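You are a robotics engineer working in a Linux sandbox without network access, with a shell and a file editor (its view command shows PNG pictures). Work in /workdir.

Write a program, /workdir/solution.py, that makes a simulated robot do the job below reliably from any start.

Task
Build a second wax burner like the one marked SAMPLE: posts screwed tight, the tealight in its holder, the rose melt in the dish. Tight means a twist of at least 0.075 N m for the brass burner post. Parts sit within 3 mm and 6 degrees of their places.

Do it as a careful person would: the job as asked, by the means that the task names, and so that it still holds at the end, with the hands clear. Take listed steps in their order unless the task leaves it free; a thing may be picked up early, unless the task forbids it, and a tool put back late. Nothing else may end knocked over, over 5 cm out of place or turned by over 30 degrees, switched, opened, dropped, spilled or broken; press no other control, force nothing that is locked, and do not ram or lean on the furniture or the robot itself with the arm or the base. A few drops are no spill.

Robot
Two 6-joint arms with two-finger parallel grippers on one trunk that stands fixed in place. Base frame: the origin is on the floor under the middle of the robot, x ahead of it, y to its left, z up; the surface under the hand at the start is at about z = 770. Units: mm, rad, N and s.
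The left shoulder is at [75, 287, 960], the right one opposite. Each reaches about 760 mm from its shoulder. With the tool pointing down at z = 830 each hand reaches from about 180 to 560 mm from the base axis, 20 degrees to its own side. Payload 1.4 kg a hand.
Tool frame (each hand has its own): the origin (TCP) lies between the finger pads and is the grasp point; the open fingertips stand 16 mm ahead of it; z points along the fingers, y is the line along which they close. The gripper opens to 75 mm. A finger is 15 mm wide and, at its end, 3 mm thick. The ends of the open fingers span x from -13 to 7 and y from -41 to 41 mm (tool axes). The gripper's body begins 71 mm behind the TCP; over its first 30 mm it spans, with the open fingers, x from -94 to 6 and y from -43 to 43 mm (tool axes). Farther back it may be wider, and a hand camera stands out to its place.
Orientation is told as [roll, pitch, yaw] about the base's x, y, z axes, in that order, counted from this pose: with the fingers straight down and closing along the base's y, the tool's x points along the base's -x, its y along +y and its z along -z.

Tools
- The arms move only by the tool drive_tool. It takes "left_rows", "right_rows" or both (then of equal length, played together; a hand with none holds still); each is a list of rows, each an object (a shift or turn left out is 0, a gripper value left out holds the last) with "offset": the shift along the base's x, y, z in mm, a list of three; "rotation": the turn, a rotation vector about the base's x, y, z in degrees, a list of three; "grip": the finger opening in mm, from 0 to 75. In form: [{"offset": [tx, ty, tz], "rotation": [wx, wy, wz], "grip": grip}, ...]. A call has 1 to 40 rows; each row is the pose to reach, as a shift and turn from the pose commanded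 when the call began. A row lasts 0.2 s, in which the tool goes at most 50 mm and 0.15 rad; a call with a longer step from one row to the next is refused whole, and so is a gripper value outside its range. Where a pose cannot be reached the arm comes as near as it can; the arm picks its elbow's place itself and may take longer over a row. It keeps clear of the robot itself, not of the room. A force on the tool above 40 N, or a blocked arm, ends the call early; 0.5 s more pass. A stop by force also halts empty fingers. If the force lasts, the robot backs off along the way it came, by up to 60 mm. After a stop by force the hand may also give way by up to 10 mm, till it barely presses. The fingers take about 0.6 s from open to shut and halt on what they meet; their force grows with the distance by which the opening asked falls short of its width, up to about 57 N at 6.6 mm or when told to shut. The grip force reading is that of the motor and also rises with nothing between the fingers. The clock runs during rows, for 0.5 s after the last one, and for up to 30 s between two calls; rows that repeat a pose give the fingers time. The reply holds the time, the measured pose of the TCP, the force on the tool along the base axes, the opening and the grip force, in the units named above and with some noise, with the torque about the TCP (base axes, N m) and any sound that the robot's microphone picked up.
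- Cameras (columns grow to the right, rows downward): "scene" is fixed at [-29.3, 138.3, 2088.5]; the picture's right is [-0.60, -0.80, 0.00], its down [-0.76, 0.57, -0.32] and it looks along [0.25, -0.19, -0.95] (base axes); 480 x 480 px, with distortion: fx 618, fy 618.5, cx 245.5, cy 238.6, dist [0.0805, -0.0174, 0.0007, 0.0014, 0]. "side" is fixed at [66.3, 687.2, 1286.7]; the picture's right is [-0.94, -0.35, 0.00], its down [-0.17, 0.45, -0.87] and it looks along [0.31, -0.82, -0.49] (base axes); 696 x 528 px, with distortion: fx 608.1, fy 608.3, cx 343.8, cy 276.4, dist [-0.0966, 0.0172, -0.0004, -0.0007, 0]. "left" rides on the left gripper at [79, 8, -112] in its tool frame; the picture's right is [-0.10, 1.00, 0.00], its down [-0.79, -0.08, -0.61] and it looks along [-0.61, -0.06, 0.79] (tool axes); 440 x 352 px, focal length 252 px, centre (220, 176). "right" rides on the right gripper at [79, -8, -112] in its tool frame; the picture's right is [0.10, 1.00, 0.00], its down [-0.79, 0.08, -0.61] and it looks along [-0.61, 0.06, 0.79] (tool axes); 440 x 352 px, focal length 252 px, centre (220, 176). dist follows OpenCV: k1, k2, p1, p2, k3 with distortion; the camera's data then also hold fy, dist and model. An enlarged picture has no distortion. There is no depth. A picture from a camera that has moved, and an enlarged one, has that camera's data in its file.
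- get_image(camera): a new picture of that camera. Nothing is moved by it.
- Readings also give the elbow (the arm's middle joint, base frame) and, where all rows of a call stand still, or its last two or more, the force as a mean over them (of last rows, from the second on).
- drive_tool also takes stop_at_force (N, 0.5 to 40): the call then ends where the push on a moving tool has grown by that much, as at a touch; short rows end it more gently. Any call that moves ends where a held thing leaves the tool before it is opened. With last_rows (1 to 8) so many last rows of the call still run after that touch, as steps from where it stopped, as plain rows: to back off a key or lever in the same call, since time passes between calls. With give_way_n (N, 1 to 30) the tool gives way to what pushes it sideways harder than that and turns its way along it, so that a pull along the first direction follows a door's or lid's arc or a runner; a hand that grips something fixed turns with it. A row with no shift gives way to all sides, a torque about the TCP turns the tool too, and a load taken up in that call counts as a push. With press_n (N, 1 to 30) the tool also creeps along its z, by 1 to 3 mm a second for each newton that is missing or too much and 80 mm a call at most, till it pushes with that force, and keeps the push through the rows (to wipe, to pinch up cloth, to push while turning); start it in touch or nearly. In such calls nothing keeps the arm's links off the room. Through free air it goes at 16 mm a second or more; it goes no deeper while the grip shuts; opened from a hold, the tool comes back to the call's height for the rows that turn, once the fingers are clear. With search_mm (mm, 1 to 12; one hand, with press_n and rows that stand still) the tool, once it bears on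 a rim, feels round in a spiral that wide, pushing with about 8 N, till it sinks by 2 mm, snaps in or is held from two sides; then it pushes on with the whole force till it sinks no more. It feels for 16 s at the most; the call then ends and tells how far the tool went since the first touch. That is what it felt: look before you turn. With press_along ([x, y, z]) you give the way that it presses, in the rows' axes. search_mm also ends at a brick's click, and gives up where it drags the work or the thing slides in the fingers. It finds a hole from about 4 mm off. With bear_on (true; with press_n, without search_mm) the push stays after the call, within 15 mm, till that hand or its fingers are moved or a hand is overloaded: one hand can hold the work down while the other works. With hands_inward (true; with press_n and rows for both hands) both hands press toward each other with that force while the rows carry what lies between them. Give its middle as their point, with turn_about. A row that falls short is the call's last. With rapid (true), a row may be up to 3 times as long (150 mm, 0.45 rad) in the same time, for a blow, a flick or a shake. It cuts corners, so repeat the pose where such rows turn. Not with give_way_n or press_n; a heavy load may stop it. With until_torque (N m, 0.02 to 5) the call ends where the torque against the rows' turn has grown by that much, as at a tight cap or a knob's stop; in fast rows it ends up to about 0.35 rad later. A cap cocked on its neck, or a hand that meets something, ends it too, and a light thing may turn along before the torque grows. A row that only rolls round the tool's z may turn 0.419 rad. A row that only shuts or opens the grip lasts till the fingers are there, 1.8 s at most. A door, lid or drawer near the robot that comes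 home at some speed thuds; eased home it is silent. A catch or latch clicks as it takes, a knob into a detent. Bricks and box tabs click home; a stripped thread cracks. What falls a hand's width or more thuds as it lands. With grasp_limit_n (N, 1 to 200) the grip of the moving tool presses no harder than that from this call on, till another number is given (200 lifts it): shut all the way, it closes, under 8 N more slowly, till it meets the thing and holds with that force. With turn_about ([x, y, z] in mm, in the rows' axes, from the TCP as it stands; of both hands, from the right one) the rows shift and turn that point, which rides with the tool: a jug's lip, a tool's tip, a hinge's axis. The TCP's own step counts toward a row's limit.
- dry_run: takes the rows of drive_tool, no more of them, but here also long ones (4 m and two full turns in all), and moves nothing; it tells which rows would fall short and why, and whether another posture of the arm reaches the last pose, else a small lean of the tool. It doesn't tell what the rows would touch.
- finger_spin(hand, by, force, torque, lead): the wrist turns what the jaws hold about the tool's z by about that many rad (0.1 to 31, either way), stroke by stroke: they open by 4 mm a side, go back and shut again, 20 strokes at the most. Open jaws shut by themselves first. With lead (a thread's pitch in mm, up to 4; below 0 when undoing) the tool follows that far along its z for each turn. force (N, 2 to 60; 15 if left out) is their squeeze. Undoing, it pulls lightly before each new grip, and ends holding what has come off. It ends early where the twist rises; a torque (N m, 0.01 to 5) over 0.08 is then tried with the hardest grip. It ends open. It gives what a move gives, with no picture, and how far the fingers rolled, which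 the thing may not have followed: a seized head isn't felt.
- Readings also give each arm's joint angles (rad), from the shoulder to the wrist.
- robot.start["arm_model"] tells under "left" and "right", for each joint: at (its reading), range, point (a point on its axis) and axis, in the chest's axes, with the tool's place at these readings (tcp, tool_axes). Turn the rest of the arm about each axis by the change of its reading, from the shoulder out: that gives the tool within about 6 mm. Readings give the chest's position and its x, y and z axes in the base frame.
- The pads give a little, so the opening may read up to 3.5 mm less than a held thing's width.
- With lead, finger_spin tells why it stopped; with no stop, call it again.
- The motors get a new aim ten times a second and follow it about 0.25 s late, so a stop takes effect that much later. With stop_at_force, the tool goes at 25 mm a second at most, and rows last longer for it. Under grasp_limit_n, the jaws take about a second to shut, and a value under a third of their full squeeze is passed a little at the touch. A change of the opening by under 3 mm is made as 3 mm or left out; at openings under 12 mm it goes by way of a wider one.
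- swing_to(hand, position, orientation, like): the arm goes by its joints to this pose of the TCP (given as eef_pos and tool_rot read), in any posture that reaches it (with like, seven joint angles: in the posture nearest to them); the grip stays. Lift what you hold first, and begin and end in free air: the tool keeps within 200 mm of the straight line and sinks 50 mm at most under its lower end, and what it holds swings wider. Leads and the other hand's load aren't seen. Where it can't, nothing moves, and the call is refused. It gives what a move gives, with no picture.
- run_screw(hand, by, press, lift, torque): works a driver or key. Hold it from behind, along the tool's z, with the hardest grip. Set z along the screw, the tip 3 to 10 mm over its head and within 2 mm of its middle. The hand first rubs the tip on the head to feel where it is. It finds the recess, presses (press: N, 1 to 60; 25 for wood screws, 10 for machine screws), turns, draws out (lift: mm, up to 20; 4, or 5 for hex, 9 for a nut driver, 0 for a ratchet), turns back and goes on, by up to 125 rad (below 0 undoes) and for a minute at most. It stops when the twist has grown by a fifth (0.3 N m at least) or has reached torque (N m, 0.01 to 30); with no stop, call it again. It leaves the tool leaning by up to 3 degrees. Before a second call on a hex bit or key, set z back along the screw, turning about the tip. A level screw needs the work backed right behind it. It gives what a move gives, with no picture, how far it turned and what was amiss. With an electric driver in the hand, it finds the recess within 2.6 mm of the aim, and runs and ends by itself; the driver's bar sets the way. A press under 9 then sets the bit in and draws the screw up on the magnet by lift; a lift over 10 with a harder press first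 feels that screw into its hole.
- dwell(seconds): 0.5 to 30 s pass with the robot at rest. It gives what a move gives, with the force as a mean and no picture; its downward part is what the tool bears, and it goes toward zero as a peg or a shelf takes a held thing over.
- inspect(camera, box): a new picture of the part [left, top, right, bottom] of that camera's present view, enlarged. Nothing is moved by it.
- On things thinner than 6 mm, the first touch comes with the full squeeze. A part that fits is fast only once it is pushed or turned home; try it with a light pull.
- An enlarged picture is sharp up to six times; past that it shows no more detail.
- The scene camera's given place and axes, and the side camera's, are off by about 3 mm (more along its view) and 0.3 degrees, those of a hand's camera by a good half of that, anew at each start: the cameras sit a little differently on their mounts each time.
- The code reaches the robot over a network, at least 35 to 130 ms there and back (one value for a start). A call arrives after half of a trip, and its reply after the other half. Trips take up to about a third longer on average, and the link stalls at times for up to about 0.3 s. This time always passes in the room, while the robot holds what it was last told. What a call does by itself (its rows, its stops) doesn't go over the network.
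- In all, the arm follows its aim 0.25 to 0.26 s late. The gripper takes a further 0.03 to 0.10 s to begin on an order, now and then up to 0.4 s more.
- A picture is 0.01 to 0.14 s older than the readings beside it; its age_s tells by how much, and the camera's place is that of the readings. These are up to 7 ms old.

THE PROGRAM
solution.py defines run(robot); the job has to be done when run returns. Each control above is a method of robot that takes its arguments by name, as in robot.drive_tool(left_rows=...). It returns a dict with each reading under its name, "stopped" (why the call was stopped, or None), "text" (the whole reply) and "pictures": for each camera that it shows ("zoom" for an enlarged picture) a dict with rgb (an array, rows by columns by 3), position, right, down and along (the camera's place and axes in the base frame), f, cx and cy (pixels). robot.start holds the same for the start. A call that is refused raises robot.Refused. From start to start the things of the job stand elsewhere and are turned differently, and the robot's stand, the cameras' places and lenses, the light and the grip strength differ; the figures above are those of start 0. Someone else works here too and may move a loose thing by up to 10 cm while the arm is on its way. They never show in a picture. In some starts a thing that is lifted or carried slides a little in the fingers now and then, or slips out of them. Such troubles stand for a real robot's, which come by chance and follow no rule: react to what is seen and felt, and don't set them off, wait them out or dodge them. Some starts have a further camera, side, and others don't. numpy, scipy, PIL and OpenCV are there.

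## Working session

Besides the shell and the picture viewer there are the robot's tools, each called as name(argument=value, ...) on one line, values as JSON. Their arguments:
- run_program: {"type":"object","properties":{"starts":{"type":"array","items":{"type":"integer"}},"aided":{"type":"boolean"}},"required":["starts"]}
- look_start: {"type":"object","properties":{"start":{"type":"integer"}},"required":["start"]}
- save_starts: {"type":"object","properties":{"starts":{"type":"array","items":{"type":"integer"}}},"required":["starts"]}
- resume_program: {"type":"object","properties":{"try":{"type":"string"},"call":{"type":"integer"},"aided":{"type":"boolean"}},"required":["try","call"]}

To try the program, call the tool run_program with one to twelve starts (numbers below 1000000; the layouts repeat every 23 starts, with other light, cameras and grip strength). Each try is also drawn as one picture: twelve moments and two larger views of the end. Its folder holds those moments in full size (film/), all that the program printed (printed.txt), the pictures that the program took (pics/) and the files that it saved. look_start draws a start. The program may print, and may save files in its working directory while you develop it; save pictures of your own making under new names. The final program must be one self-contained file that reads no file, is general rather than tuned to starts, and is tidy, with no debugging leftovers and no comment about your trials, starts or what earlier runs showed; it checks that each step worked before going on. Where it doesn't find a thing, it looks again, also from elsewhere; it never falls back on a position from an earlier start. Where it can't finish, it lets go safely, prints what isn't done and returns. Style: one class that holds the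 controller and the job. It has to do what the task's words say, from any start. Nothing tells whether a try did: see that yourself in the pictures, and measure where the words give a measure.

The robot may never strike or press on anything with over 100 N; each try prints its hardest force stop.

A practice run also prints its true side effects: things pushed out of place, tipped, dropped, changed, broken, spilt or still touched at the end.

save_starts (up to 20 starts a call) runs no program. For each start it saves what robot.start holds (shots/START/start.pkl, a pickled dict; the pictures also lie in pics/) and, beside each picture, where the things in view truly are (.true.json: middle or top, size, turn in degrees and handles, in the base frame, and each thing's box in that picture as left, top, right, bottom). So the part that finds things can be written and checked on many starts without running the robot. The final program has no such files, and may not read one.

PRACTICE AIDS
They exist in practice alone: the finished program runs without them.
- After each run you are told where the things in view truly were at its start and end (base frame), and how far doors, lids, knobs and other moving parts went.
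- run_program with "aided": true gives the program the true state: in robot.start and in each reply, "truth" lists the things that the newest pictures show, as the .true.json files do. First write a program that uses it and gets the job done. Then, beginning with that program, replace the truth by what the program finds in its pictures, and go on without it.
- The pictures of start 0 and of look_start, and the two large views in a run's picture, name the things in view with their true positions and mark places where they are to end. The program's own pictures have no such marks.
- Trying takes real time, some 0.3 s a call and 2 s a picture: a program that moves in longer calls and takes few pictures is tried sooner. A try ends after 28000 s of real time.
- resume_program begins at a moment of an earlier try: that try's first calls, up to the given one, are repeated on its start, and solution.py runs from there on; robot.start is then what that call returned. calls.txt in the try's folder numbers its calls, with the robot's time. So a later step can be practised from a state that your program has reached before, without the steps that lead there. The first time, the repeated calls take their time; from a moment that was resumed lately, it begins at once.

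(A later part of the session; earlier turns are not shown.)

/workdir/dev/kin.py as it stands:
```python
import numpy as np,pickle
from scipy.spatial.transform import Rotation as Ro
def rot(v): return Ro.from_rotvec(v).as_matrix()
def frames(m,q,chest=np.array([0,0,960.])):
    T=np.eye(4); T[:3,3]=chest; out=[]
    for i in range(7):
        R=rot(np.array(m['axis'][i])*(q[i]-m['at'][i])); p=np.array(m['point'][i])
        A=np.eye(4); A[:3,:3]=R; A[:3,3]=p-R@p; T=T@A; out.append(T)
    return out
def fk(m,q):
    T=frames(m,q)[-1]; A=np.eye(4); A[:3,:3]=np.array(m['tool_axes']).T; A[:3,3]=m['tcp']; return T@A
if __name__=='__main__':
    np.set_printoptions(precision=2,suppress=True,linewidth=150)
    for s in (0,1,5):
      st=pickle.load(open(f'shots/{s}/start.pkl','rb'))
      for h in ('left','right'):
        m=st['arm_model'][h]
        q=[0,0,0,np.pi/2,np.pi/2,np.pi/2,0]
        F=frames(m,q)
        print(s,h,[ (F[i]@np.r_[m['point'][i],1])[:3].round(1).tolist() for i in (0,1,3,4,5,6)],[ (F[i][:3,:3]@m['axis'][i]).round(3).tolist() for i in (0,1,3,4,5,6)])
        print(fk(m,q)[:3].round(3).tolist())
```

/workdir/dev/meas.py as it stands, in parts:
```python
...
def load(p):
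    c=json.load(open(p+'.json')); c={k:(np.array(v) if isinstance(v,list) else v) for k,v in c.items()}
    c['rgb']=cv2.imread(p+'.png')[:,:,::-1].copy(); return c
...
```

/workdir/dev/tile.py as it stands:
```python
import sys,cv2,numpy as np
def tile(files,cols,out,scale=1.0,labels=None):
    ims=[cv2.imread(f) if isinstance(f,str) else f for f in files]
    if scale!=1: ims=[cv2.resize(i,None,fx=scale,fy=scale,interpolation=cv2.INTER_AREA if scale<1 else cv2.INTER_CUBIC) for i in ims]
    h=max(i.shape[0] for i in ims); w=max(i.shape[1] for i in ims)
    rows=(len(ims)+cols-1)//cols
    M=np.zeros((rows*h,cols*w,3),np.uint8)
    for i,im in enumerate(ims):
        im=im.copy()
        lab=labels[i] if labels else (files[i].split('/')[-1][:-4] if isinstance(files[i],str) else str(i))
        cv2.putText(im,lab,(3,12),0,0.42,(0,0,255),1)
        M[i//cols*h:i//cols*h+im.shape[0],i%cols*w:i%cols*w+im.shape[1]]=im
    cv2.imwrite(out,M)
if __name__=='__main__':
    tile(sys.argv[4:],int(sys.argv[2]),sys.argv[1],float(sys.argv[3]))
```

View /workdir/dev/t.png

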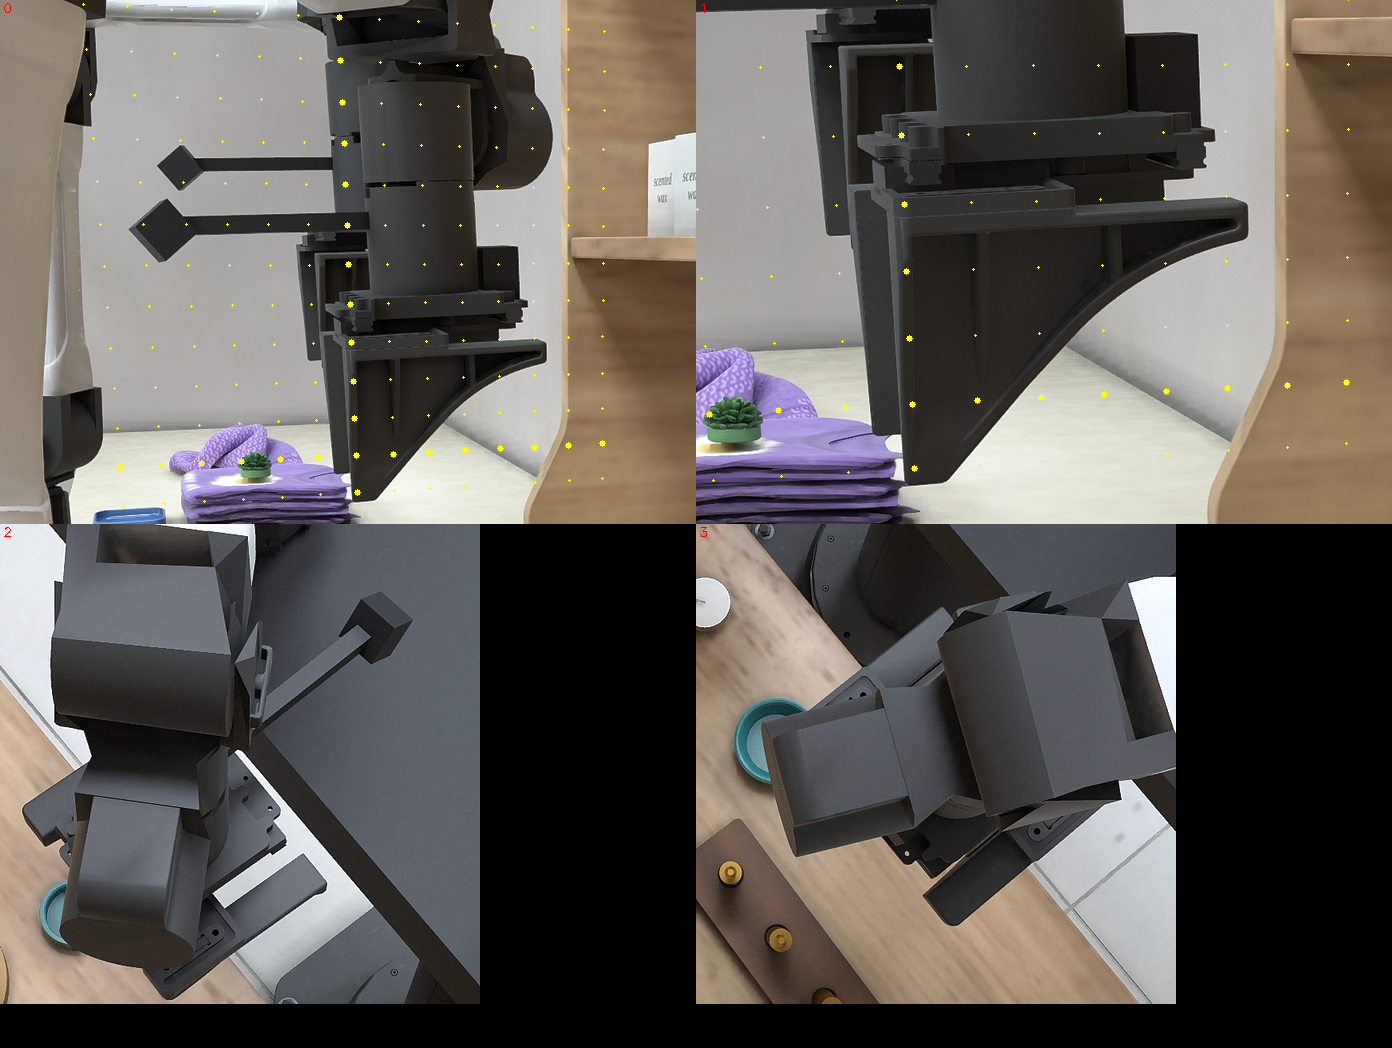

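```bash
cd /workdir; cat > dev/reach.py <<'E'
import numpy as np,pickle,json,glob
from kin import *
def toolR(psi,th):
    psi,th=np.radians(psi),np.radians(th)
    return rot([0,0,psi])@rot([0,-th,0])@np.diag([-1.,1,-1])
LO=np.array([-2.58,-1.535,0.035,-1.535,0.035,-2.059]); HI=np.array([3.0,2.059,3.054,1.535,3.106,2.059])
def ik(side,p,R):
    # side +1 left, -1 right
    W=p+R@[-44,0,-166.3]; S=np.array([60,300*side,960.]); d=W-S
    a=np.arctan2(d[1],d[0]); u=np.array([np.cos(a),np.sin(a),0]); v=np.array([-u[1],u[0],0]); z=R[:,2]
    k=z-v*(z@v); k/=np.linalg.norm(k)      # wrist link direction
    out=np.cross(k,v)                       # j6 motor direction
    J5=W-74*k; r=(J5-S)@u-20; h=J5[2]-S[2]; L1,L2=264,np.hypot(245,60); D=np.hypot(r,h)
    if D>L1+L2: return None
    e=np.arctan2(h,r)+np.arccos((L1*L1+D*D-L2*L2)/(2*L1*D))
    E=S+u*(20+L1*np.cos(e))+[0,0,L1*np.sin(e)]
    f=np.arctan2(J5[2]-E[2],(J5-E)@u)-np.arctan2(60,245)
    q2=np.pi/2-e; q4=np.pi/2-f-q2; kp=np.arctan2(k[2],k@u); q5=-kp+f
    q6=np.pi/2+side*np.arcsin(z@v)
    q7=side*np.arctan2(-(R[:,1]@out),-(R[:,0]@out))
    return np.array([-side*a,q2,q4,q5,q6,q7]),E,J5,W,out,v
if __name__=='__main__':
    st=pickle.load(open('shots/0/start.pkl','rb'))
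    for h,sd in (('left',1),('right',-1)):
        q=np.array([.5,.8,0,.9,1.0,1.2,.7]); T=fk(st['arm_model'][h],q); print(ik(sd,T[:3,3],T[:3,:3])[0].round(3))
E
python3 dev/reach.py
```

```text
[0.5   0.799 0.901 0.999 1.2   0.7  ]
[0.5 0.8 0.9 1.  1.2 0.7]
```

```bash
cd /workdir; cat > dev/reach2.py <<'E'
from reach import *
HUTCH={1:50,5:50,10:50,17:50,21:50,13:150}
def things(s):
    th={}
    for f in glob.glob(f'shots/{s}/pics/*.true.json'):
        for t in json.load(open(f))['things']:
            if 'size' in t: th[(t['name'],tuple(t['centre']))]=t
    return list(th.values())
def clear(sd,p,R,edge):
    r=ik(sd,p,R)
    if r is None: return -99
    q,E,J5,W,out,v=r
    if (q<LO+[0,0,.12,.06,.06,.06]).any() or (q>HI-.06).any(): return -99
    pts=[(J5+v*20,36),(J5-v*20,36),(W+out*62,38),((W+J5)/2+out*45,30),(W,33)]+[(J5+(E-J5)*t,36) for t in (.2,.4)]
    c=99
    for P,rad in pts:
        dx=edge-P[0]; dz=1088-P[2]
        d=np.hypot(max(dx,0),max(dz,0))-rad
        c=min(c,d)
    return c
def runs(ok,ps):
    best=(0,0,0); st=None
    for i,o in enumerate(list(ok)+[False]):
        if o and st is None: st=i
        if not o and st is not None:
            if i-st>best[0]: best=(i-st,ps[st],ps[i-1])
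            st=None
    return best[2]-best[1],best[1],best[2]
if __name__=='__main__':
  ps=np.arange(-170,171,5)
  for s in range(23):
    T=things(s); b=[t for t in T if 'base' in t['name']][0]; edge=540+HUTCH.get(s,0)
    for k in range(3):
        a=np.radians(b['yaw']+90+120*k); p=np.array([b['centre'][0]+46*np.cos(a),b['centre'][1]+46*np.sin(a),860])
        line=f'{s:2d} {p[0]:4.0f},{p[1]:4.0f} '
        for sd in (1,-1):
            line+=' | '+' '.join('%3d'%runs([clear(sd,p,toolR(ps_,th),edge)>15 for ps_ in ps],ps)[0] for th in (0,15,25,35,45,55))
        print(line)
E
python3 dev/reach2.py
```

```text
 0  435,  33  | 105 220 210 180 170 160 |  40 195 180 170 160 155
 0  394, -35  |  85 220 210 190 180 170 | 235 225 215 200 190 175
 0  473, -37  |   0   0  80 105 130 140 |  50   0 105 125 145 150
 1  425,  50  | 235 220 210 200 190 180 |  30 185 175 170 165 160
 1  500,  24  |  15 145 160 155 160 150 |   0   0 115 135 140 145
 1  485, 102  |  85 220 210 190 180 170 |   0   0   0  95 115 125
 2  557, -62  |   0   0   0   0  10  65 |   0   0   0   0   0  90
 2  544,  17  |   0   0   0   0  55  95 |   0   0   0   0  45  85
 2  483, -33  |   0   0  45  95 115 135 |  35   0  55 115 135 150
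 3  404, -37  |  65 220 200 185 175 165 | 235 225 215 205 185 175
 3  445,  31  |  85 220 190 170 165 160 |  25 180 170 155 150 150
 3  366,  33  | 235 220 210 200 190 175 | 235 225 215 195 185 175
 4  455,  24  |  65 220 170 155 155 155 |  20 170 155 145 145 150
 4  501, -41  |   0   0   0  65  95 125 |   0   0   0  90 110 145
 4  535,  31  |   0   0   0   0  75 120 |   0   0   0   0  60  90
 5  402,  -1  | 235 225 215 200 185 175 | 235 220 215 200 185 175
 5  472, -39  |   0  50 140 150 150 150 |  60 225 195 185 175 165
 5  470,  40  |  60 225 195 185 175 165 |   0  50 140 150 150 150
 6  488,  -1  |   5   0  30 100 120 145 |   5   0  30 100 120 145
 6  441,  64  |  90 225 200 180 170 165 |   5 105 150 150 150 150
 6  409,  -9  | 235 225 215 195 180 170 | 230 220 210 200 180 165
 7  440,  28  | 100 220 205 175 170 160 |  35 195 180 160 160 155
 7  520,  28  |   0   0   0   5  90 125 |   0   0   0  20  75 115
 7  480,  97  |  30   0  45 130 150 155 |   0   0   5  75  95 125
 8  458, -26  |  20 160 150 145 140 150 |  65  80 165 150 155 155
 8  388,  11  | 235 225 215 200 190 175 | 235 225 215 200 185 175
 8  390, -69  |  45 210 185 175 170 165 | 240 220 210 200 190 170
 9  467, -95  |   0   0  60 100 120 130 |  50   0 130 155 160 160
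 9  403, -47  |  55 220 190 180 170 165 | 235 225 215 200 190 175
 9  393,-126  |   0   0 125 145 145 150 | 235 225 215 195 185 175
10  466, -46  |   0  50 140 150 150 150 |  75 225 200 185 175 165
10  405,   5  | 235 220 210 200 185 170 | 235 225 215 195 185 175
10  391, -73  |  40 200 180 175 170 165 | 235 220 210 200 190 170
11  462, -41  |   0  20 115 125 140 140 |  65  30 140 155 150 155
11  390,  -7  | 235 225 215 200 185 175 | 235 225 215 200 190 175
11  397, -87  |  25 165 170 165 160 160 | 235 225 215 200 185 175
12  452,  24  |  70 220 175 160 160 155 |  25 180 160 150 150 150
12  383,  64  | 235 220 210 200 185 175 |  60 225 195 180 175 165
12  383, -16  | 235 220 210 200 185 175 | 235 225 215 200 190 175
13  573,  -9  |   0   0   0  75 105 120 |   0   0   0  90 110 125
13  567,  70  |   0   0  90 125 140 140 |   0   0   0   0  80 100
13  501,  26  |  15 145 160 160 160 155 |   0   0 110 135 145 145
14  633,-176  |   0   0   0   0   0   0 |   0   0   0   0   0   0
14  567,-132  |   0   0   0   0   0  35 |   0   0   0   0   0  85
14  561,-211  |   0   0   0   0   0   0 |   0   0   0   0   0 110
15  577, -58  |   0   0   0   0   0  45 |   0   0   0   0   0  65
15  501, -82  |   0   0   0  45  85 115 |   0   0   0  85 120 145
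15  559,-136  |   0   0   0   0   0  40 |   0   0   0   0   0  90
16  320,  -4  | 235 220 210 200 190 170 | 235 225 210 200 185 175
16  312, -83  | 230 225 215 195 185 175 | 240 220 210 200 180 170
16  385, -51  |  75 225 205 185 175 165 | 235 225 215 205 185 175
17  524,  34  |   0   0  75 115 135 145 |   0   0  35  90 115 135
17  601,  13  |   0   0   0   0  20  80 |   0   0   0   0  15  70
17  580,  90  |   0   0   0   0  80 125 |   0   0   0   0  25  70
18  438,  -9  |  55 220 190 165 160 160 |  75 225 205 170 165 155
18  380, -63  |  65 225 195 185 175 165 | 235 225 210 200 185 175
18  456, -87  |   0   0 100 125 130 135 |  65  75 175 165 170 165
19  507,  46  |   0   0   0  70 105 140 |   0   0   0  50  90 115
19  437,  84  |  90 220 210 185 180 170 |   0   0 130 145 150 145
19  439,   5  |  70 225 200 170 165 155 |  60 220 195 165 165 160
20  528,   3  |   0   0   0   0  75 115 |   0   0   0   0  75 110
20  490,  73  |  20   0   0 110 140 150 |   0   0   0  70  95 120
20  449,   5  |  55 225 175 160 160 155 |  45 215 170 155 155 155
21  521, -24  |   0   0  55 100 125 140 |   0   0  80 110 135 145
21  458, -73  |   0   0 115 135 145 145 | 230 220 210 200 180 170
21  532,-103  |   0   0   0  20  80 110 |  20   0   5 115 145 150
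22  455,  26  |  65 220 170 155 160 155 |  20 170 155 145 145 150
22  385,  64  | 235 220 210 200 190 175 |  55 225 195 180 175 165
22  387, -15  | 235 220 210 200 185 175 | 235 220 210 200 190 175
```

```bash
cd /workdir; cat > dev/core.py <<'E'
import numpy as np, cv2, pickle
from types import SimpleNamespace as NS
from scipy.spatial.transform import Rotation
from scipy.ndimage import map_coordinates
np.set_printoptions(precision=2,suppress=True,linewidth=170)
DOWN=np.diag([-1.,1,-1])
def rot(v): return cv2.Rodrigues(np.asarray(v,float))[0]
def rotvec(R): return Rotation.from_matrix(R).as_rotvec()
def pose(p=(0,0,0),R=None):
    T=np.eye(4); T[:3,3]=p
    if R is not None: T[:3,:3]=R
    return T
def inv(T): return pose(-T[:3,:3].T@T[:3,3],T[:3,:3].T)
def carry(T,P): return np.asarray(P,float)@T[:3,:3].T+T[:3,3]
def attitude(heading,tilt): return rot([0,0,np.radians(heading)])@rot([0,-np.radians(tilt),0])@DOWN
def read_pose(r,h): return pose(r[h+'_eef_pos'],Rotation.from_euler('xyz',r[h+'_tool_rot']).as_matrix()@DOWN)
def cam_pose(p):
    u,_,v=np.linalg.svd(np.array([p['right'],p['down'],p['along']]).T)
    return pose(p['position'],u@v)
class Rig:
    def __init__(s,robot):
        s.robot=robot; s.r=dict(robot.start); s.cmd={h:read_pose(s.r,h) for h in('left','right')}; s.log=[]
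    def upd(s,r):
        s.r.update({k:v for k,v in r.items() if k not in('pictures',)}); return r
    def at(s,h): return read_pose(s.r,h)
    def go(s,h,Ts,step=30,turn=.12,grip=None,hold=0,**k):
        if not isinstance(Ts,list): Ts=[Ts]
        path=[]; A=s.cmd[h]
        for B in Ts:
            d=B[:3,3]-A[:3,3]; w=rotvec(B[:3,:3]@A[:3,:3].T); n=max(1,int(np.ceil(max(np.linalg.norm(d)/step,np.linalg.norm(w)/turn))))
            path+=[pose(A[:3,3]+d*i/n,rot(w*i/n)@A[:3,:3]) for i in range(1,n+1)]; A=B
        path+=[path[-1]]*hold
        while path:
            part,path=path[:40],path[40:]; A=s.cmd[h]
            rows=[dict(offset=(B[:3,3]-A[:3,3]).tolist(),rotation=np.degrees(rotvec(B[:3,:3]@A[:3,:3].T)).tolist(),**({} if grip is None else {'grip':grip})) for B in part]
            r=s.upd(s.robot.drive_tool(**{h+'_rows':rows},**k)); s.cmd[h]=part[-1]
            if r['stopped']:
                print('STOP',r['stopped']); s.cmd[h]=s.at(h); break
        return r
    def grip(s,h,g,**k): return s.upd(s.robot.drive_tool(**{h+'_rows':[{'grip':g}]},**k))
    def shot(s,cam,box=None,tag=''):
        r=s.robot.get_image(camera=cam) if box is None else s.robot.inspect(camera=cam,box=box)
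        p=list(r['pictures'].values())[0]; s.log.append(dict(cam=cam,tag=tag,pic=p,r=dict(s.r),truth=r.get('truth'))); return p
    def save(s): pickle.dump(s.log,open('log.pkl','wb'))
    def show(s,h,tag=''):
        r=s.r; e=inv(s.cmd[h])@s.at(h)
        print(tag,'t',r['clock'],'pos',r[h+'_eef_pos'],'err',s.at(h)[:3,3]-s.cmd[h][:3,3],np.degrees(rotvec(e[:3,:3])),'F',r[h+'_force'],'M',r[h+'_wrist_torque'],'g',r[h+'_opening'],r[h+'_finger_force'])
def truth(r,name): return [t for t in r['truth'] if t['name']==name]
E
cat > solution.py <<'E'
import sys; sys.path.append('/workdir/dev')
from core import *
from reach import ik,LO,HI
def run(robot):
    g=Rig(robot); rng=np.random.default_rng(0)
    b=np.array(truth(robot.start,'slate burner base')[0]['centre'])
    for h,sd,o in (('left',1,'right'),('right',-1,'left')):
        g.go(o,pose([260,-sd*420,990],DOWN))
        n=0
        while n<22:
            rad=np.degrees(np.arctan2(b[1]-300*sd,b[0]-60))
            R=attitude(rad+rng.uniform(-70,70),rng.uniform(0,35))@rot([rng.uniform(-.1,.1),0,0])
            p=b-R@[rng.uniform(-50,10),rng.uniform(-20,20),rng.uniform(90,150)]
            k=ik(sd,p,R)
            if k is None or p[2]<885 or (k[0]<LO+.15).any() or (k[0]>HI-.06).any() or k[3][0]>430 or (p+R@[79,0,-112])[2]<900: continue
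            g.go(h,pose(p,R),hold=2); g.show(h); g.shot(h); n+=1
        g.go(h,pose([260,sd*200,990],DOWN))
    g.save()
E
```

```text
(no output)
```

run_program(starts=[12,22], aided=true)

```text
start 12: the program ran to its end; ended at 121 s after 92 calls; force stops 0; side effects: none; picture: runs/006_start12/film.png
truly, at the start (base frame, mm): slate burner base middle [406.0, 24.0, 784.0], turned -90.0 degrees; tealight holder middle [299.0, 14.0, 777.0], turned -81.0 degrees; tealight middle [345.0, -314.0, 778.0], turned -174.0 degrees; wooden burner ring middle [379.0, -146.0, 776.0], turned -132.0 degrees; melting dish middle [392.0, 185.0, 782.0], turned -58.0 degrees; wax rose melt middle [372.0, 282.0, 787.0], turned 6.0 degrees; brass burner post middle [590.0, 243.0, 824.0], turned -96.0 degrees; brass burner post middle [584.0, 188.0, 824.0], turned -96.0 degrees; brass burner post middle [578.0, 133.0, 824.0], turned -96.0 degrees; post block middle [584.0, 188.0, 781.0], turned -96.0 degrees; small candle box middle [618.0, 280.0, 1147.0], turned -85.0 degrees; small candle box middle [628.0, 190.0, 1147.0], turned -95.0 degrees; small candle box middle [618.0, 90.0, 1147.0], turned -92.0 degrees; small candle box middle [628.0, 370.0, 1147.0], turned -90.0 degrees; sample wax burner middle [632.0, -180.0, 846.0], turned -90.0 degrees
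truly, at the end (base frame, mm): slate burner base middle [406.0, 24.0, 784.0], turned -90.0 degrees; tealight holder middle [299.0, 14.0, 777.0], turned -81.0 degrees; tealight middle [345.0, -314.0, 778.0], turned -174.0 degrees; wooden burner ring middle [379.0, -146.0, 776.0], turned -132.0 degrees; melting dish middle [392.0, 185.0, 782.0], turned -58.0 degrees; wax rose melt middle [372.0, 282.0, 787.0], turned 6.0 degrees; brass burner post middle [590.0, 243.0, 824.0], turned -96.0 degrees; brass burner post middle [584.0, 188.0, 824.0], turned -96.0 degrees; brass burner post middle [578.0, 133.0, 824.0], turned -96.0 degrees; small candle box middle [628.0, 370.0, 1147.0], turned -90.0 degrees; measuring jug middle [415.0, -532.0, 830.0], turned 70.0 degrees; sample wax burner middle [632.0, -180.0, 846.0], turned -90.0 degrees; six-petal silicone mould middle [628.0, -350.0, 1119.0], turned 90.0 degrees; small candle box middle [618.0, 280.0, 1147.0], turned -85.0 degrees; top hutch drawer middle [427.0, -250.0, 604.0], slid to 0.0 (shut 0.0, open 368.0)
truly, parts that move: top hutch drawer slides from 0 (shut) to 368 (open) mm: 0 at the start, 0 to 0 on the way, 0 at the end
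, -0.03, -0.01] g 74.9 0.0
 t 74.2 pos [376.2, -19.2, 898.6] err [ 0.32 -0.62  1.7 ] [ 0.04 -0.21  0.01] F [-5.4, -5.1, -1.7] M [0.0, 0.03, -0.02] g 74.9 0.0
 t 76.0 pos [378.6, -12.7, 913.5] err [-0.77  1.38 -2.3 ] [-0.35  0.43 -0.22] F [0.8, 2.1, 1.2] M [-0.01, -0.02, 0.04] g 74.9 0.2
 t 78.2 pos [398.1, -6.2, 891.5] err [ 0.92 -0.23  1.67] [0.39 0.06 0.28] F [-1.2, -1.8, -0.3] M [-0.03, -0.02, -0.02] g 74.9 0.1
 t 80.5 pos [409.5, -41.6, 917.5] err [-0.4   1.29 -2.52] [-0.25  0.04  0.04] F [1.0, 1.9, 0.5] M [0.04, 0.02, -0.03] g 74.9 0.1
 t 82.3 pos [387.0, -34.9, 902.6] err [-0.26 -0.44 -1.88] [-0.23  0.42 -0.23] F [1.6, 1.8, 0.0] M [-0.06, 0.0, -0.02] g 74.9 0.1
 t 86.1 pos [392.8, 36.3, 888.3] err [ 0.93 -0.56  1.45] [-0.26  0.05 -0.09] F [-1.9, -1.8, -0.2] M [0.01, 0.01, 0.01] g 74.9 0.0
 t 89.0 pos [364.0, -15.0, 888.9] err [ 1.23 -0.59 -2.24] [0.08 0.41 0.19] F [1.0, 1.4, -0.2] M [-0.02, -0.01, 0.0] g 74.9 0.0
 t 90.8 pos [388.6, -7.3, 930.5] err [-0.75 -0.2   1.66] [ 0.27 -0.17 -0.05] F [-1.9, -1.4, 0.0] M [-0.02, -0.02, -0.02] g 74.9 0.1
 t 94.4 pos [355.9, 18.4, 899.6] err [ 0.84 -0.2   0.33] [ 0.11  0.29 -0.09] F [1.0, 0.4, 0.3] M [-0.02, -0.02, -0.03] g 74.9 0.0
 t 97.0 pos [365.4, -14.0, 899.4] err [ 0.42  0.68 -0.08] [ 0.16 -0.09  0.1 ] F [-2.1, -1.9, -0.8] M [0.05, 0.05, -0.02] g 74.9 0.1
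 t 99.0 pos [384.7, -40.9, 889.3] err [-0.9   0.25 -2.4 ] [0.15 0.47 0.22] F [1.3, 1.6, -0.6] M [-0.03, 0.0, -0.01] g 74.9 0.1
 t 102.1 pos [319.1, 1.8, 888.7] err [ 0.3  -0.44  1.19] [-0.36 -0.19 -0.01] F [-0.3, -0.3, 0.1] M [0.02, -0.02, 0.02] g 74.9 0.1
 t 103.7 pos [340.2, -10.4, 895.0] err [-1.78 -1.15 -1.65] [ 0.06  0.2  -0.06] F [-0.3, -0.4, -0.2] M [-0.03, 0.04, -0.01] g 74.9 0.0
 t 105.7 pos [373.7, -1.0, 886.7] err [-0.58  0.07  1.1 ] [-0.03 -0.25  0.06] F [-2.4, -1.8, -0.6] M [-0.01, -0.04, 0.0] g 74.9 0.0
 t 107.1 pos [354.2, -35.1, 911.4] err [ 0.43  1.06 -1.58] [ 0.07  0.4  -0.1 ] F [0.9, 1.4, -0.6] M [0.03, -0.01, -0.02] g 74.9 0.1
 t 110.4 pos [364.8, 15.2, 927.3] err [ 0.86 -0.69  0.88] [-0.09 -0.01  0.19] F [-2.6, -3.6, -1.6] M [0.02, -0.01, -0.04] g 74.9 0.1
 t 113.8 pos [359.5, -11.0, 916.6] err [-0.27  1.1  -1.98] [-0.01  0.46  0.21] F [1.5, 1.8, 0.2] M [-0.01, -0.01, -0.01] g 74.9 0.0
 t 116.9 pos [370.4, 38.6, 919.3] err [-1.01  0.82  1.7 ] [ 0.06 -0.13 -0.23] F [-0.9, 0.2, 0.0] M [-0.03, 0.03, 0.0] g 74.9 0.1
 t 118.7 pos [360.7, 17.2, 886.1] err [ 0.17 -0.5  -2.78] [0.12 0.48 0.21] F [1.3, 1.2, -0.1] M [0.0, 0.06, 0.0] g 74.9 0.0

start 22: the program ran to its end; ended at 131 s after 92 calls; force stops 0; side effects: none; picture: runs/006_start22/film.png
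truly, at the start (base frame, mm): slate burner base middle [409.0, 25.0, 784.0], turned -89.0 degrees; tealight holder middle [330.0, -137.0, 777.0], turned 51.0 degrees; tealight middle [302.0, -26.0, 778.0], turned -57.0 degrees; wooden burner ring middle [407.0, -271.0, 776.0], turned -110.0 degrees; melting dish middle [465.0, -132.0, 782.0], turned 86.0 degrees; wax rose melt middle [364.0, 219.0, 787.0], turned -137.0 degrees; brass burner post middle [447.0, 268.0, 824.0], turned -88.0 degrees; brass burner post middle [448.0, 213.0, 824.0], turned -88.0 degrees; brass burner post middle [450.0, 158.0, 824.0], turned -88.0 degrees; post block middle [448.0, 213.0, 781.0], turned -88.0 degrees; small candle box middle [618.0, 90.0, 1147.0], turned -92.0 degrees; small candle box middle [628.0, 370.0, 1147.0], turned -90.0 degrees; sample wax burner middle [632.0, -180.0, 846.0], turned -90.0 degrees
truly, at the end (base frame, mm): slate burner base middle [409.0, 25.0, 784.0], turned -89.0 degrees; tealight holder middle [330.0, -137.0, 777.0], turned 51.0 degrees; tealight middle [302.0, -26.0, 778.0], turned -57.0 degrees; wooden burner ring middle [407.0, -271.0, 776.0], turned -110.0 degrees; melting dish middle [465.0, -132.0, 782.0], turned 86.0 degrees; wax rose melt middle [364.0, 219.0, 787.0], turned -137.0 degrees; brass burner post middle [447.0, 268.0, 824.0], turned -88.0 degrees; brass burner post middle [448.0, 213.0, 824.0], turned -88.0 degrees; brass burner post middle [450.0, 158.0, 824.0], turned -88.0 degrees; post block middle [448.0, 213.0, 781.0], turned -88.0 degrees; small candle box middle [628.0, 370.0, 1147.0], turned -90.0 degrees; measuring jug middle [414.0, -533.0, 830.0], turned 70.0 degrees; small candle box middle [618.0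, 280.0, 1147.0], turned -85.0 degrees; sample wax burner middle [632.0, -180.0, 846.0], turned -90.0 degrees; six-petal silicone mould middle [628.0, -350.0, 1119.0], turned 90.0 degrees; top hutch drawer middle [427.0, -250.0, 604.0], slid to 0.0 (shut 0.0, open 368.0)
truly, parts that move: top hutch drawer slides from 0 (shut) to 368 (open) mm: 0 at the start, 0 to 0 on the way, 0 at the end
4, 0.8, -0.4] M [0.0, -0.04, -0.03] g 75.1 0.1
 t 80.7 pos [378.9, -17.3, 896.4] err [ 0.13  0.2  -0.5 ] [-0.07 -0.1   0.03] F [1.4, 1.0, -0.6] M [0.01, -0.03, -0.02] g 75.1 0.1
 t 82.8 pos [382.3, -11.8, 914.4] err [ 0.03  1.2  -1.4 ] [-0.12  0.27 -0.39] F [1.2, 1.2, 0.1] M [0.0, 0.02, 0.03] g 75.1 0.0
 t 85.2 pos [400.1, -6.1, 891.2] err [ 0.   -1.15  1.37] [ 0.28 -0.23  0.27] F [-5.0, -5.9, -0.4] M [-0.03, 0.01, 0.02] g 75.1 0.0
 t 87.6 pos [412.7, -40.7, 917.6] err [-0.01  1.2  -2.42] [-0.03 -0.24 -0.  ] F [1.4, 1.6, 0.3] M [-0.01, 0.01, 0.01] g 75.1 0.1
 t 89.6 pos [390.1, -33.2, 902.0] err [-0.    0.21 -2.48] [-0.25  0.19 -0.12] F [1.2, 1.2, 0.5] M [0.0, 0.0, 0.02] g 75.1 0.1
 t 93.5 pos [396.6, 38.0, 888.9] err [1.7  0.11 2.05] [-0.28 -0.06  0.1 ] F [-0.2, -2.1, -0.8] M [0.02, 0.01, 0.02] g 75.1 0.0
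 t 96.5 pos [366.3, -14.6, 889.0] err [ 0.63 -1.31 -2.14] [0.31 0.29 0.21] F [0.7, 1.4, -0.3] M [-0.05, -0.02, -0.02] g 75.1 0.0
 t 98.5 pos [391.8, -6.1, 929.8] err [-0.46 -0.04  0.96] [ 0.34 -0.06  0.13] F [0.4, -0.4, -0.1] M [0.0, 0.01, -0.01] g 75.1 0.0
 t 102.4 pos [359.2, 20.1, 899.5] err [1.15 0.36 0.23] [-0.08  0.12 -0.11] F [1.3, 0.1, -0.2] M [0.02, 0.01, 0.0] g 75.1 0.0
 t 105.2 pos [367.9, -12.6, 900.4] err [0.02 0.97 0.92] [ 0.07 -0.36  0.3 ] F [0.6, 2.0, -0.4] M [-0.04, 0.01, -0.05] g 75.1 0.0
 t 107.4 pos [387.7, -39.7, 889.7] err [-0.72  0.39 -2.  ] [-0.09  0.43  0.08] F [1.1, 1.6, 0.2] M [-0.06, 0.0, -0.06] g 75.1 0.1
 t 110.6 pos [321.8, 3.3, 888.4] err [ 0.06 -0.19  0.89] [-0.38 -0.25 -0.04] F [0.1, -0.3, 0.1] M [-0.01, 0.01, -0.01] g 75.1 0.1
 t 112.4 pos [344.0, -8.2, 896.8] err [-0.88 -0.12  0.15] [ 0.08 -0.21  0.01] F [-1.1, 0.8, -0.3] M [0.01, 0.01, 0.0] g 75.1 0.0
 t 114.6 pos [376.5, -0.0, 887.1] err [-0.71 -0.02  1.5 ] [ 0.29 -0.02 -0.04] F [-1.5, -1.1, -0.2] M [-0.03, -0.03, -0.01] g 75.1 0.0
 t 116.2 pos [357.3, -34.1, 913.0] err [0.69 0.92 0.02] [ 0.11  0.   -0.13] F [0.7, 1.4, 0.8] M [-0.02, 0.02, -0.02] g 75.1 0.0
 t 119.6 pos [367.7, 16.3, 927.3] err [ 0.79 -0.71  0.88] [-0.28 -0.11 -0.08] F [-0.4, -0.3, -0.3] M [0.0, 0.01, 0.01] g 75.1 0.1
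 t 123.1 pos [362.1, -10.6, 916.9] err [-0.57  0.37 -1.68] [0.15 0.22 0.18] F [1.1, 1.5, 0.1] M [0.03, 0.01, -0.04] g 75.1 0.0
 t 126.3 pos [373.6, 39.0, 918.5] err [-0.85  0.13  0.9 ] [-0.24 -0.12 -0.33] F [-2.0, -1.1, -1.0] M [0.01, -0.01, -0.04] g 75.1 0.1
 t 128.3 pos [363.3, 19.0, 886.6] err [-0.21  0.17 -2.28] [ 0.29  0.31 -0.04] F [0.7, 0.9, 0.4] M [0.01, 0.02, -0.03] g 75.1 0.1
```

```bash
cd /workdir; cat > dev/fit1.py <<'E'
from core import *
from tile import tile
def circle(x,y,z,r,step=3.):
    a=np.linspace(0,2*np.pi,max(12,int(2*np.pi*r/step)),endpoint=False); c,s=np.cos(a),np.sin(a)
    return np.c_[x+r*c,y+r*s,np.full(len(a),z)],np.c_[-s,c,0*a]
def walls(x,y,r,z0,z1,eye,step=2.):
    d=np.hypot(eye[0]-x,eye[1]-y); P=[];T=[]
    z=np.linspace(z0,z1,max(2,int((z1-z0)/step)))
    if d<=r: return np.zeros((0,3)),np.zeros((0,3))
    for s in(1,-1):
        a=np.arctan2(eye[1]-y,eye[0]-x)+s*np.arccos(r/d)
        P.append(np.c_[np.full(len(z),x+r*np.cos(a)),np.full(len(z),y+r*np.sin(a)),z]); T.append(np.tile([0,0,-s*1.],(len(z),1)))
    return np.vstack(P),np.vstack(T)
def hidden(P,eye,solids):
    d=eye-P; d/=np.linalg.norm(d,axis=1)[:,None]
    Q=P[:,None]+d[:,None]*np.r_[.6,1.2,2,3,4.5,np.arange(6,140,3.)][None,:,None]; h=np.zeros(len(P),bool)
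    for x,y,ri,ro,z0,z1 in solids:
        r=np.hypot(Q[...,0]-x,Q[...,1]-y); h|=((r>ri+.1)&(r<ro-.1)&(Q[...,2]>z0+.05)&(Q[...,2]<z1-.05)).any(1)
    return h
ST=[(46*np.cos(a),46*np.sin(a)) for a in np.radians([90,210,330])]
BASE=dict(rims=[(0,0,19,64),(0,0,19,25.6)],walls=[(x,y,3,20,26.5) for x,y in ST],solids=[(0,0,26,64,0,19)]+[(x,y,-1,3,19,29) for x,y in ST])
def finger_mask(p,Tc,opening,margin=2):
    m=np.zeros(p['rgb'].shape[:2],np.uint8); g=opening/2
    def poly(P):
        Q=carry(inv(Tc),P); uv=np.c_[p['cx']+p['f']*Q[:,0]/Q[:,2],p['cy']+p['f']*Q[:,1]/Q[:,2]]
        cv2.fillConvexPoly(m,cv2.convexHull(uv.astype(np.int32)),1)
    e=margin
    for s in(1,-1):
        poly([(x,s*y,z) for x,z,t in ((7+e,16+e,3),(-7-e,16+e,3),(7+e,-25,12),(-45,-25,12)) for y in(g-e,g+t+e)])
        poly([(x,s*y,z) for x,z,t in ((7+e,-25,12),(-45,-25,12),(7+e,-66,24),(-94,-55,24)) for y in(g-e,g+t+e)])
    poly([(x,y,z) for x in(7+e,-94) for y in(-50,50) for z in(-62,-95)])
    return m
def project(p,Q): return np.c_[p['cx']+p['f']*Q[:,0]/Q[:,2],p['cy']+p['f']*Q[:,1]/Q[:,2]]
def fit(p,mask,shape,T,widths=(10,6,4,2.5,1.5,1.5),prior=(10,10,10,.05,.05,.1),draw=None):
    lab=cv2.GaussianBlur(cv2.cvtColor(p['rgb'].astype(np.float32)/255,cv2.COLOR_RGB2LAB),(0,0),.6)
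    H,W=mask.shape; T0=T.copy()
    for w in widths:
        eye=inv(T)[:3,3]
        parts=[circle(*c) for c in shape['rims']]+[walls(*c,eye) for c in shape['walls']]
        P=np.vstack([a for a,b in parts]); D=np.vstack([b for a,b in parts])
        uv=project(p,carry(T,P)); t=project(p,carry(T,P+D*.1))-uv; t/=np.linalg.norm(t,axis=1)[:,None]; n=np.c_[t[:,1],-t[:,0]]
        ok=~hidden(P,eye,shape['solids'])&(uv[:,0]>2)&(uv[:,0]<W-2)&(uv[:,1]>2)&(uv[:,1]<H-2)
        ok[ok]=mask[uv[ok,1].astype(int),uv[ok,0].astype(int)]==0
        P,uv,t,n=P[ok],uv[ok],t[ok],n[ok]
        s=np.arange(-w-1,w+1.01,.25); g=uv[:,None]+n[:,None]*s[None,:,None]-.5
        pr=sum(cv2.remap(lab,(g[...,0]+k*t[:,:1]).astype(np.float32),(g[...,1]+k*t[:,1:]).astype(np.float32),cv2.INTER_CUBIC,borderMode=cv2.BORDER_REPLICATE) for k in(-1,0,1))/3
        e=np.linalg.norm(pr[:,4:]-pr[:,:-4],axis=2); s=s[2:-2]
        peak=(e[:,1:-1]>=e[:,:-2])&(e[:,1:-1]>e[:,2:])
        sc=np.minimum(e[:,1:-1],8+.1*e[:,1:-1])*peak*np.exp(-.5*(s[1:-1]/w)**2); i=sc.argmax(1)+1; k=np.arange(len(i))
        a,b,c=e[k,i-1],e[k,i],e[k,i+1]; off=s[i]+.125*(a-c)/np.minimum(a-2*b+c,-1e-6)
        wt=np.clip(b/6,0,1)**2*(sc.max(1)>0); off=np.where(wt>0,off,0); tgt=uv+n*off[:,None]
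        for it in range(4):
            r=((project(p,carry(T,P))-tgt)*n).sum(1)
            J=np.stack([(((project(p,carry(T@pose(d[:3],rot(d[3:])),P))-tgt)*n).sum(1)-r)/d.max() for d in np.diag([.01]*3+[1e-4]*3)],1)
            sg=max(.25,w/(2+2*it)); k=wt/(1+(r/sg)**2)/sg**2
            E=inv(T0)@T; x=np.r_[E[:3,3],rotvec(E[:3,:3])]; Pi=np.diag(1/np.array(prior)**2)
            d=np.linalg.solve(J.T@(J*k[:,None])+Pi,-J.T@(k*r)-Pi@x); T=T@pose(d[:3],rot(d[3:]))
    if draw is not None:
        im=cv2.resize(p['rgb'][:,:,::-1],None,fx=2,fy=2,interpolation=cv2.INTER_CUBIC)
        for u,q in zip(project(p,carry(T,P)),np.abs(r)): cv2.circle(im,(int(u[0]*2),int(u[1]*2)),1,(0,255,0) if q<.5 else (0,0,255),-1)
        cs,_=cv2.findContours(cv2.resize(mask,None,fx=2,fy=2),cv2.RETR_LIST,cv2.CHAIN_APPROX_NONE); cv2.drawContours(im,cs,-1,(255,255,0),1)
        draw.append(im)
    return T,np.mean(np.abs(r)<.5),r,P
if __name__=='__main__':
    import sys
    out=[]
    for run in ('006_start12','006_start22'):
        L=pickle.load(open(f'runs/{run}/log.pkl','rb')); ims=[]
        for e in L:
            h=e['cam']; p=e['pic']; Tr=read_pose(e['r'],h); Tc=inv(Tr)@cam_pose(p)
            b=truth(e,'slate burner base')[0]; B=pose([*b['centre'][:2],770],rot([0,0,np.radians(b['yaw'])]))
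            mask=finger_mask(p,Tc,75); T=inv(cam_pose(p))@B
            # coarse: slide the dark disc
            g=cv2.cvtColor(p['rgb'],cv2.COLOR_RGB2LAB).astype(np.float32); dark=((g[...,0]<125)&(g[...,2]<134)&(g[...,1]>120)).astype(np.float32)*2-1; dark[mask>0]=0
            tpl=np.zeros_like(dark); cv2.fillConvexPoly(tpl,cv2.convexHull(project(p,carry(T,np.vstack([circle(0,0,19,64)[0],circle(0,0,0,64)[0]]))).astype(np.int32)),1)
            sc=cv2.matchTemplate(cv2.copyMakeBorder(dark,50,50,50,50,0),tpl,cv2.TM_CCORR); iy,ix=np.unravel_index(sc.argmax(),sc.shape)
            T=pose(R=rot([-(iy-50)/p['f'],(ix-50)/p['f'],0]))@T
            T,q,r,P=fit(p,mask,dict(BASE,walls=[]),T,widths=(5,4,3,2))
            # yaw by brightest studs
            best=max(np.radians(np.arange(-10,10.1,.5)),key=lambda a:sum(g[int(u[1]),int(u[0]),0] for z in(21,23,25,27) for u in np.clip(project(p,carry(T@pose(R=rot([0,0,a])),[(x,y,z) for x,y in ST])),0,351)))
            T,q,r,P=fit(p,mask,BASE,T@pose(R=rot([0,0,best])),widths=(2,1.5,1.5,1),draw=ims)
            true=B@inv(T)@inv(Tc)
            print(run,h,round(q,2),true[:3,3]-Tr[:3,3],np.degrees(rotvec(true[:3,:3]@Tr[:3,:3].T)),np.array(e['r'][h+'_joint angles']))
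            out.append(dict(run=run,h=h,true=true,read=Tr,q=e['r'][h+'_joint angles'],qual=q,Tc=Tc,model=e['r']['arm_model'][h],B=B))
    pickle.dump(out,open('dev/cal.pkl','wb'))
    tile([ims[i] for i in(0,5,30,35)],2,'dev/t.png',.9)
E
python3 dev/fit1.py | awk 'NR%3==0'
```

```text
006_start12 left 0.85 [-6.99 -7.85  5.62] [ 1.68 -3.54  3.68] [ 0.66  0.31  0.    1.79  0.77  1.53 -0.48]
006_start12 left 0.83 [-3.2  -5.05  2.98] [ 1.18 -3.58 -1.21] [0.67 0.58 0.   1.35 1.02 1.64 0.23]
006_start12 left 0.69 [14.03 -0.42  6.95] [-0.41  0.8  -0.09] [0.79 0.48 0.   1.48 1.02 1.82 1.19]
006_start12 left 0.77 [  0.78 -13.53   8.44] [ 0.86 -2.41  3.01] [0.98 0.31 0.   1.82 0.74 2.08 0.98]
006_start12 left 0.82 [-5.16 -3.27  6.76] [ 1.45 -3.4   0.74] [ 0.66  0.09  0.    2.11  0.39  1.54 -0.2 ]
006_start12 left 0.74 [ 0.15 -5.23  7.08] [ 0.34 -2.66  0.32] [0.88 0.45 0.   1.58 0.86 1.99 1.08]
006_start12 left 0.86 [-2.51 -5.11  2.96] [ 1.35 -3.63  0.34] [0.68 0.47 0.   1.49 0.99 1.61 0.42]
006_start12 right 0.8 [-0.27  7.99  4.96] [ 1.16 -3.63  4.56] [ 0.75  0.58  0.    1.31  1.    1.45 -0.81]
006_start12 right 0.85 [-5.47  6.22  4.46] [ 0.55 -3.82  4.29] [0.71 0.46 0.   1.52 0.8  1.54 0.13]
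006_start12 right 0.86 [0.96 6.36 3.37] [ 1.32 -4.24  4.89] [ 0.64  0.54  0.    1.43  0.98  1.29 -0.81]
006_start12 right 0.72 [ 0.8  17.72  3.32] [-1.05 -1.95  4.17] [ 0.77  0.84  0.    0.82  1.44  1.53 -0.59]
006_start12 right 0.87 [-0.83  4.77  4.36] [ 0.78 -4.78  4.33] [ 0.6   0.41  0.    1.7   0.68  1.26 -0.53]
006_start12 right 0.84 [-4.14  7.11  3.67] [ 1.03 -3.49  4.57] [ 0.77  0.61  0.    1.39  0.9   1.57 -0.12]
006_start12 right 0.85 [-4.19  7.16  4.7 ] [ 0.82 -3.59  4.42] [ 0.79  0.45  0.    1.52  0.86  1.57 -0.2 ]
006_start22 left 0.83 [-1.92  2.95  1.3 ] [ 1.28 -0.18  0.59] [0.8  0.51 0.   1.41 1.11 1.72 0.47]
006_start22 left 0.83 [-3.46  3.3   0.68] [ 1.18  0.19 -0.39] [0.63 0.53 0.   1.41 0.95 1.53 0.24]
006_start22 left 0.87 [-1.34  4.92  1.57] [ 1.33  0.26 -0.46] [ 0.7   0.61  0.    1.28  1.11  1.63 -0.2 ]
006_start22 left 0.84 [-3.85  5.09  0.19] [ 1.37  0.47 -0.13] [ 0.55  0.3   0.    1.79  0.64  1.4  -0.3 ]
006_start22 left 0.83 [-0.57 -1.07  0.81] [ 1.51 -0.29  1.41] [0.75 0.73 0.   1.12 1.28 1.73 1.04]
006_start22 left 0.88 [0.22 5.74 1.25] [ 1.63  0.23 -2.13] [ 0.61  0.54  0.    1.4   1.05  1.39 -1.23]
006_start22 left 0.8 [-4.36  3.96  0.38] [1.37 0.13 0.41] [0.65 0.19 0.   1.98 0.6  1.54 0.16]
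006_start22 left 0.9 [-2.23  6.28  0.57] [ 1.66  0.42 -0.01] [ 0.55  0.42  0.    1.53  0.98  1.28 -1.07]
006_start22 right 0.84 [-3.38  3.48 -5.73] [ 0.51  0.7  -1.35] [ 0.69  0.56  0.    1.37  1.01  1.36 -1.04]
006_start22 right 0.85 [-1.15  2.21 -6.17] [ 0.53  0.64 -1.69] [ 0.7   0.75  0.    1.13  1.12  1.42 -0.52]
006_start22 right 0.85 [ 2.1   0.04 -7.81] [ 0.86  0.24 -1.88] [0.78 0.93 0.   0.82 1.31 1.75 0.91]
006_start22 right 0.82 [ 1.27  1.75 -6.91] [ 1.1   0.28 -3.39] [0.87 0.64 0.   1.28 1.07 1.91 0.91]
006_start22 right 0.83 [ 1.91 -3.48 -5.74] [1.1  0.53 1.58] [0.92 0.4  0.   1.71 0.76 1.91 0.79]
006_start22 right 0.83 [-1.65  3.7  -4.99] [ 0.93  0.56 -1.13] [ 0.73  0.33  0.    1.71  0.73  1.55 -0.12]
006_start22 right 0.84 [ 0.36  2.84 -7.16] [ 0.63  0.25 -2.46] [0.78 0.84 0.   0.87 1.34 1.66 0.87]
```

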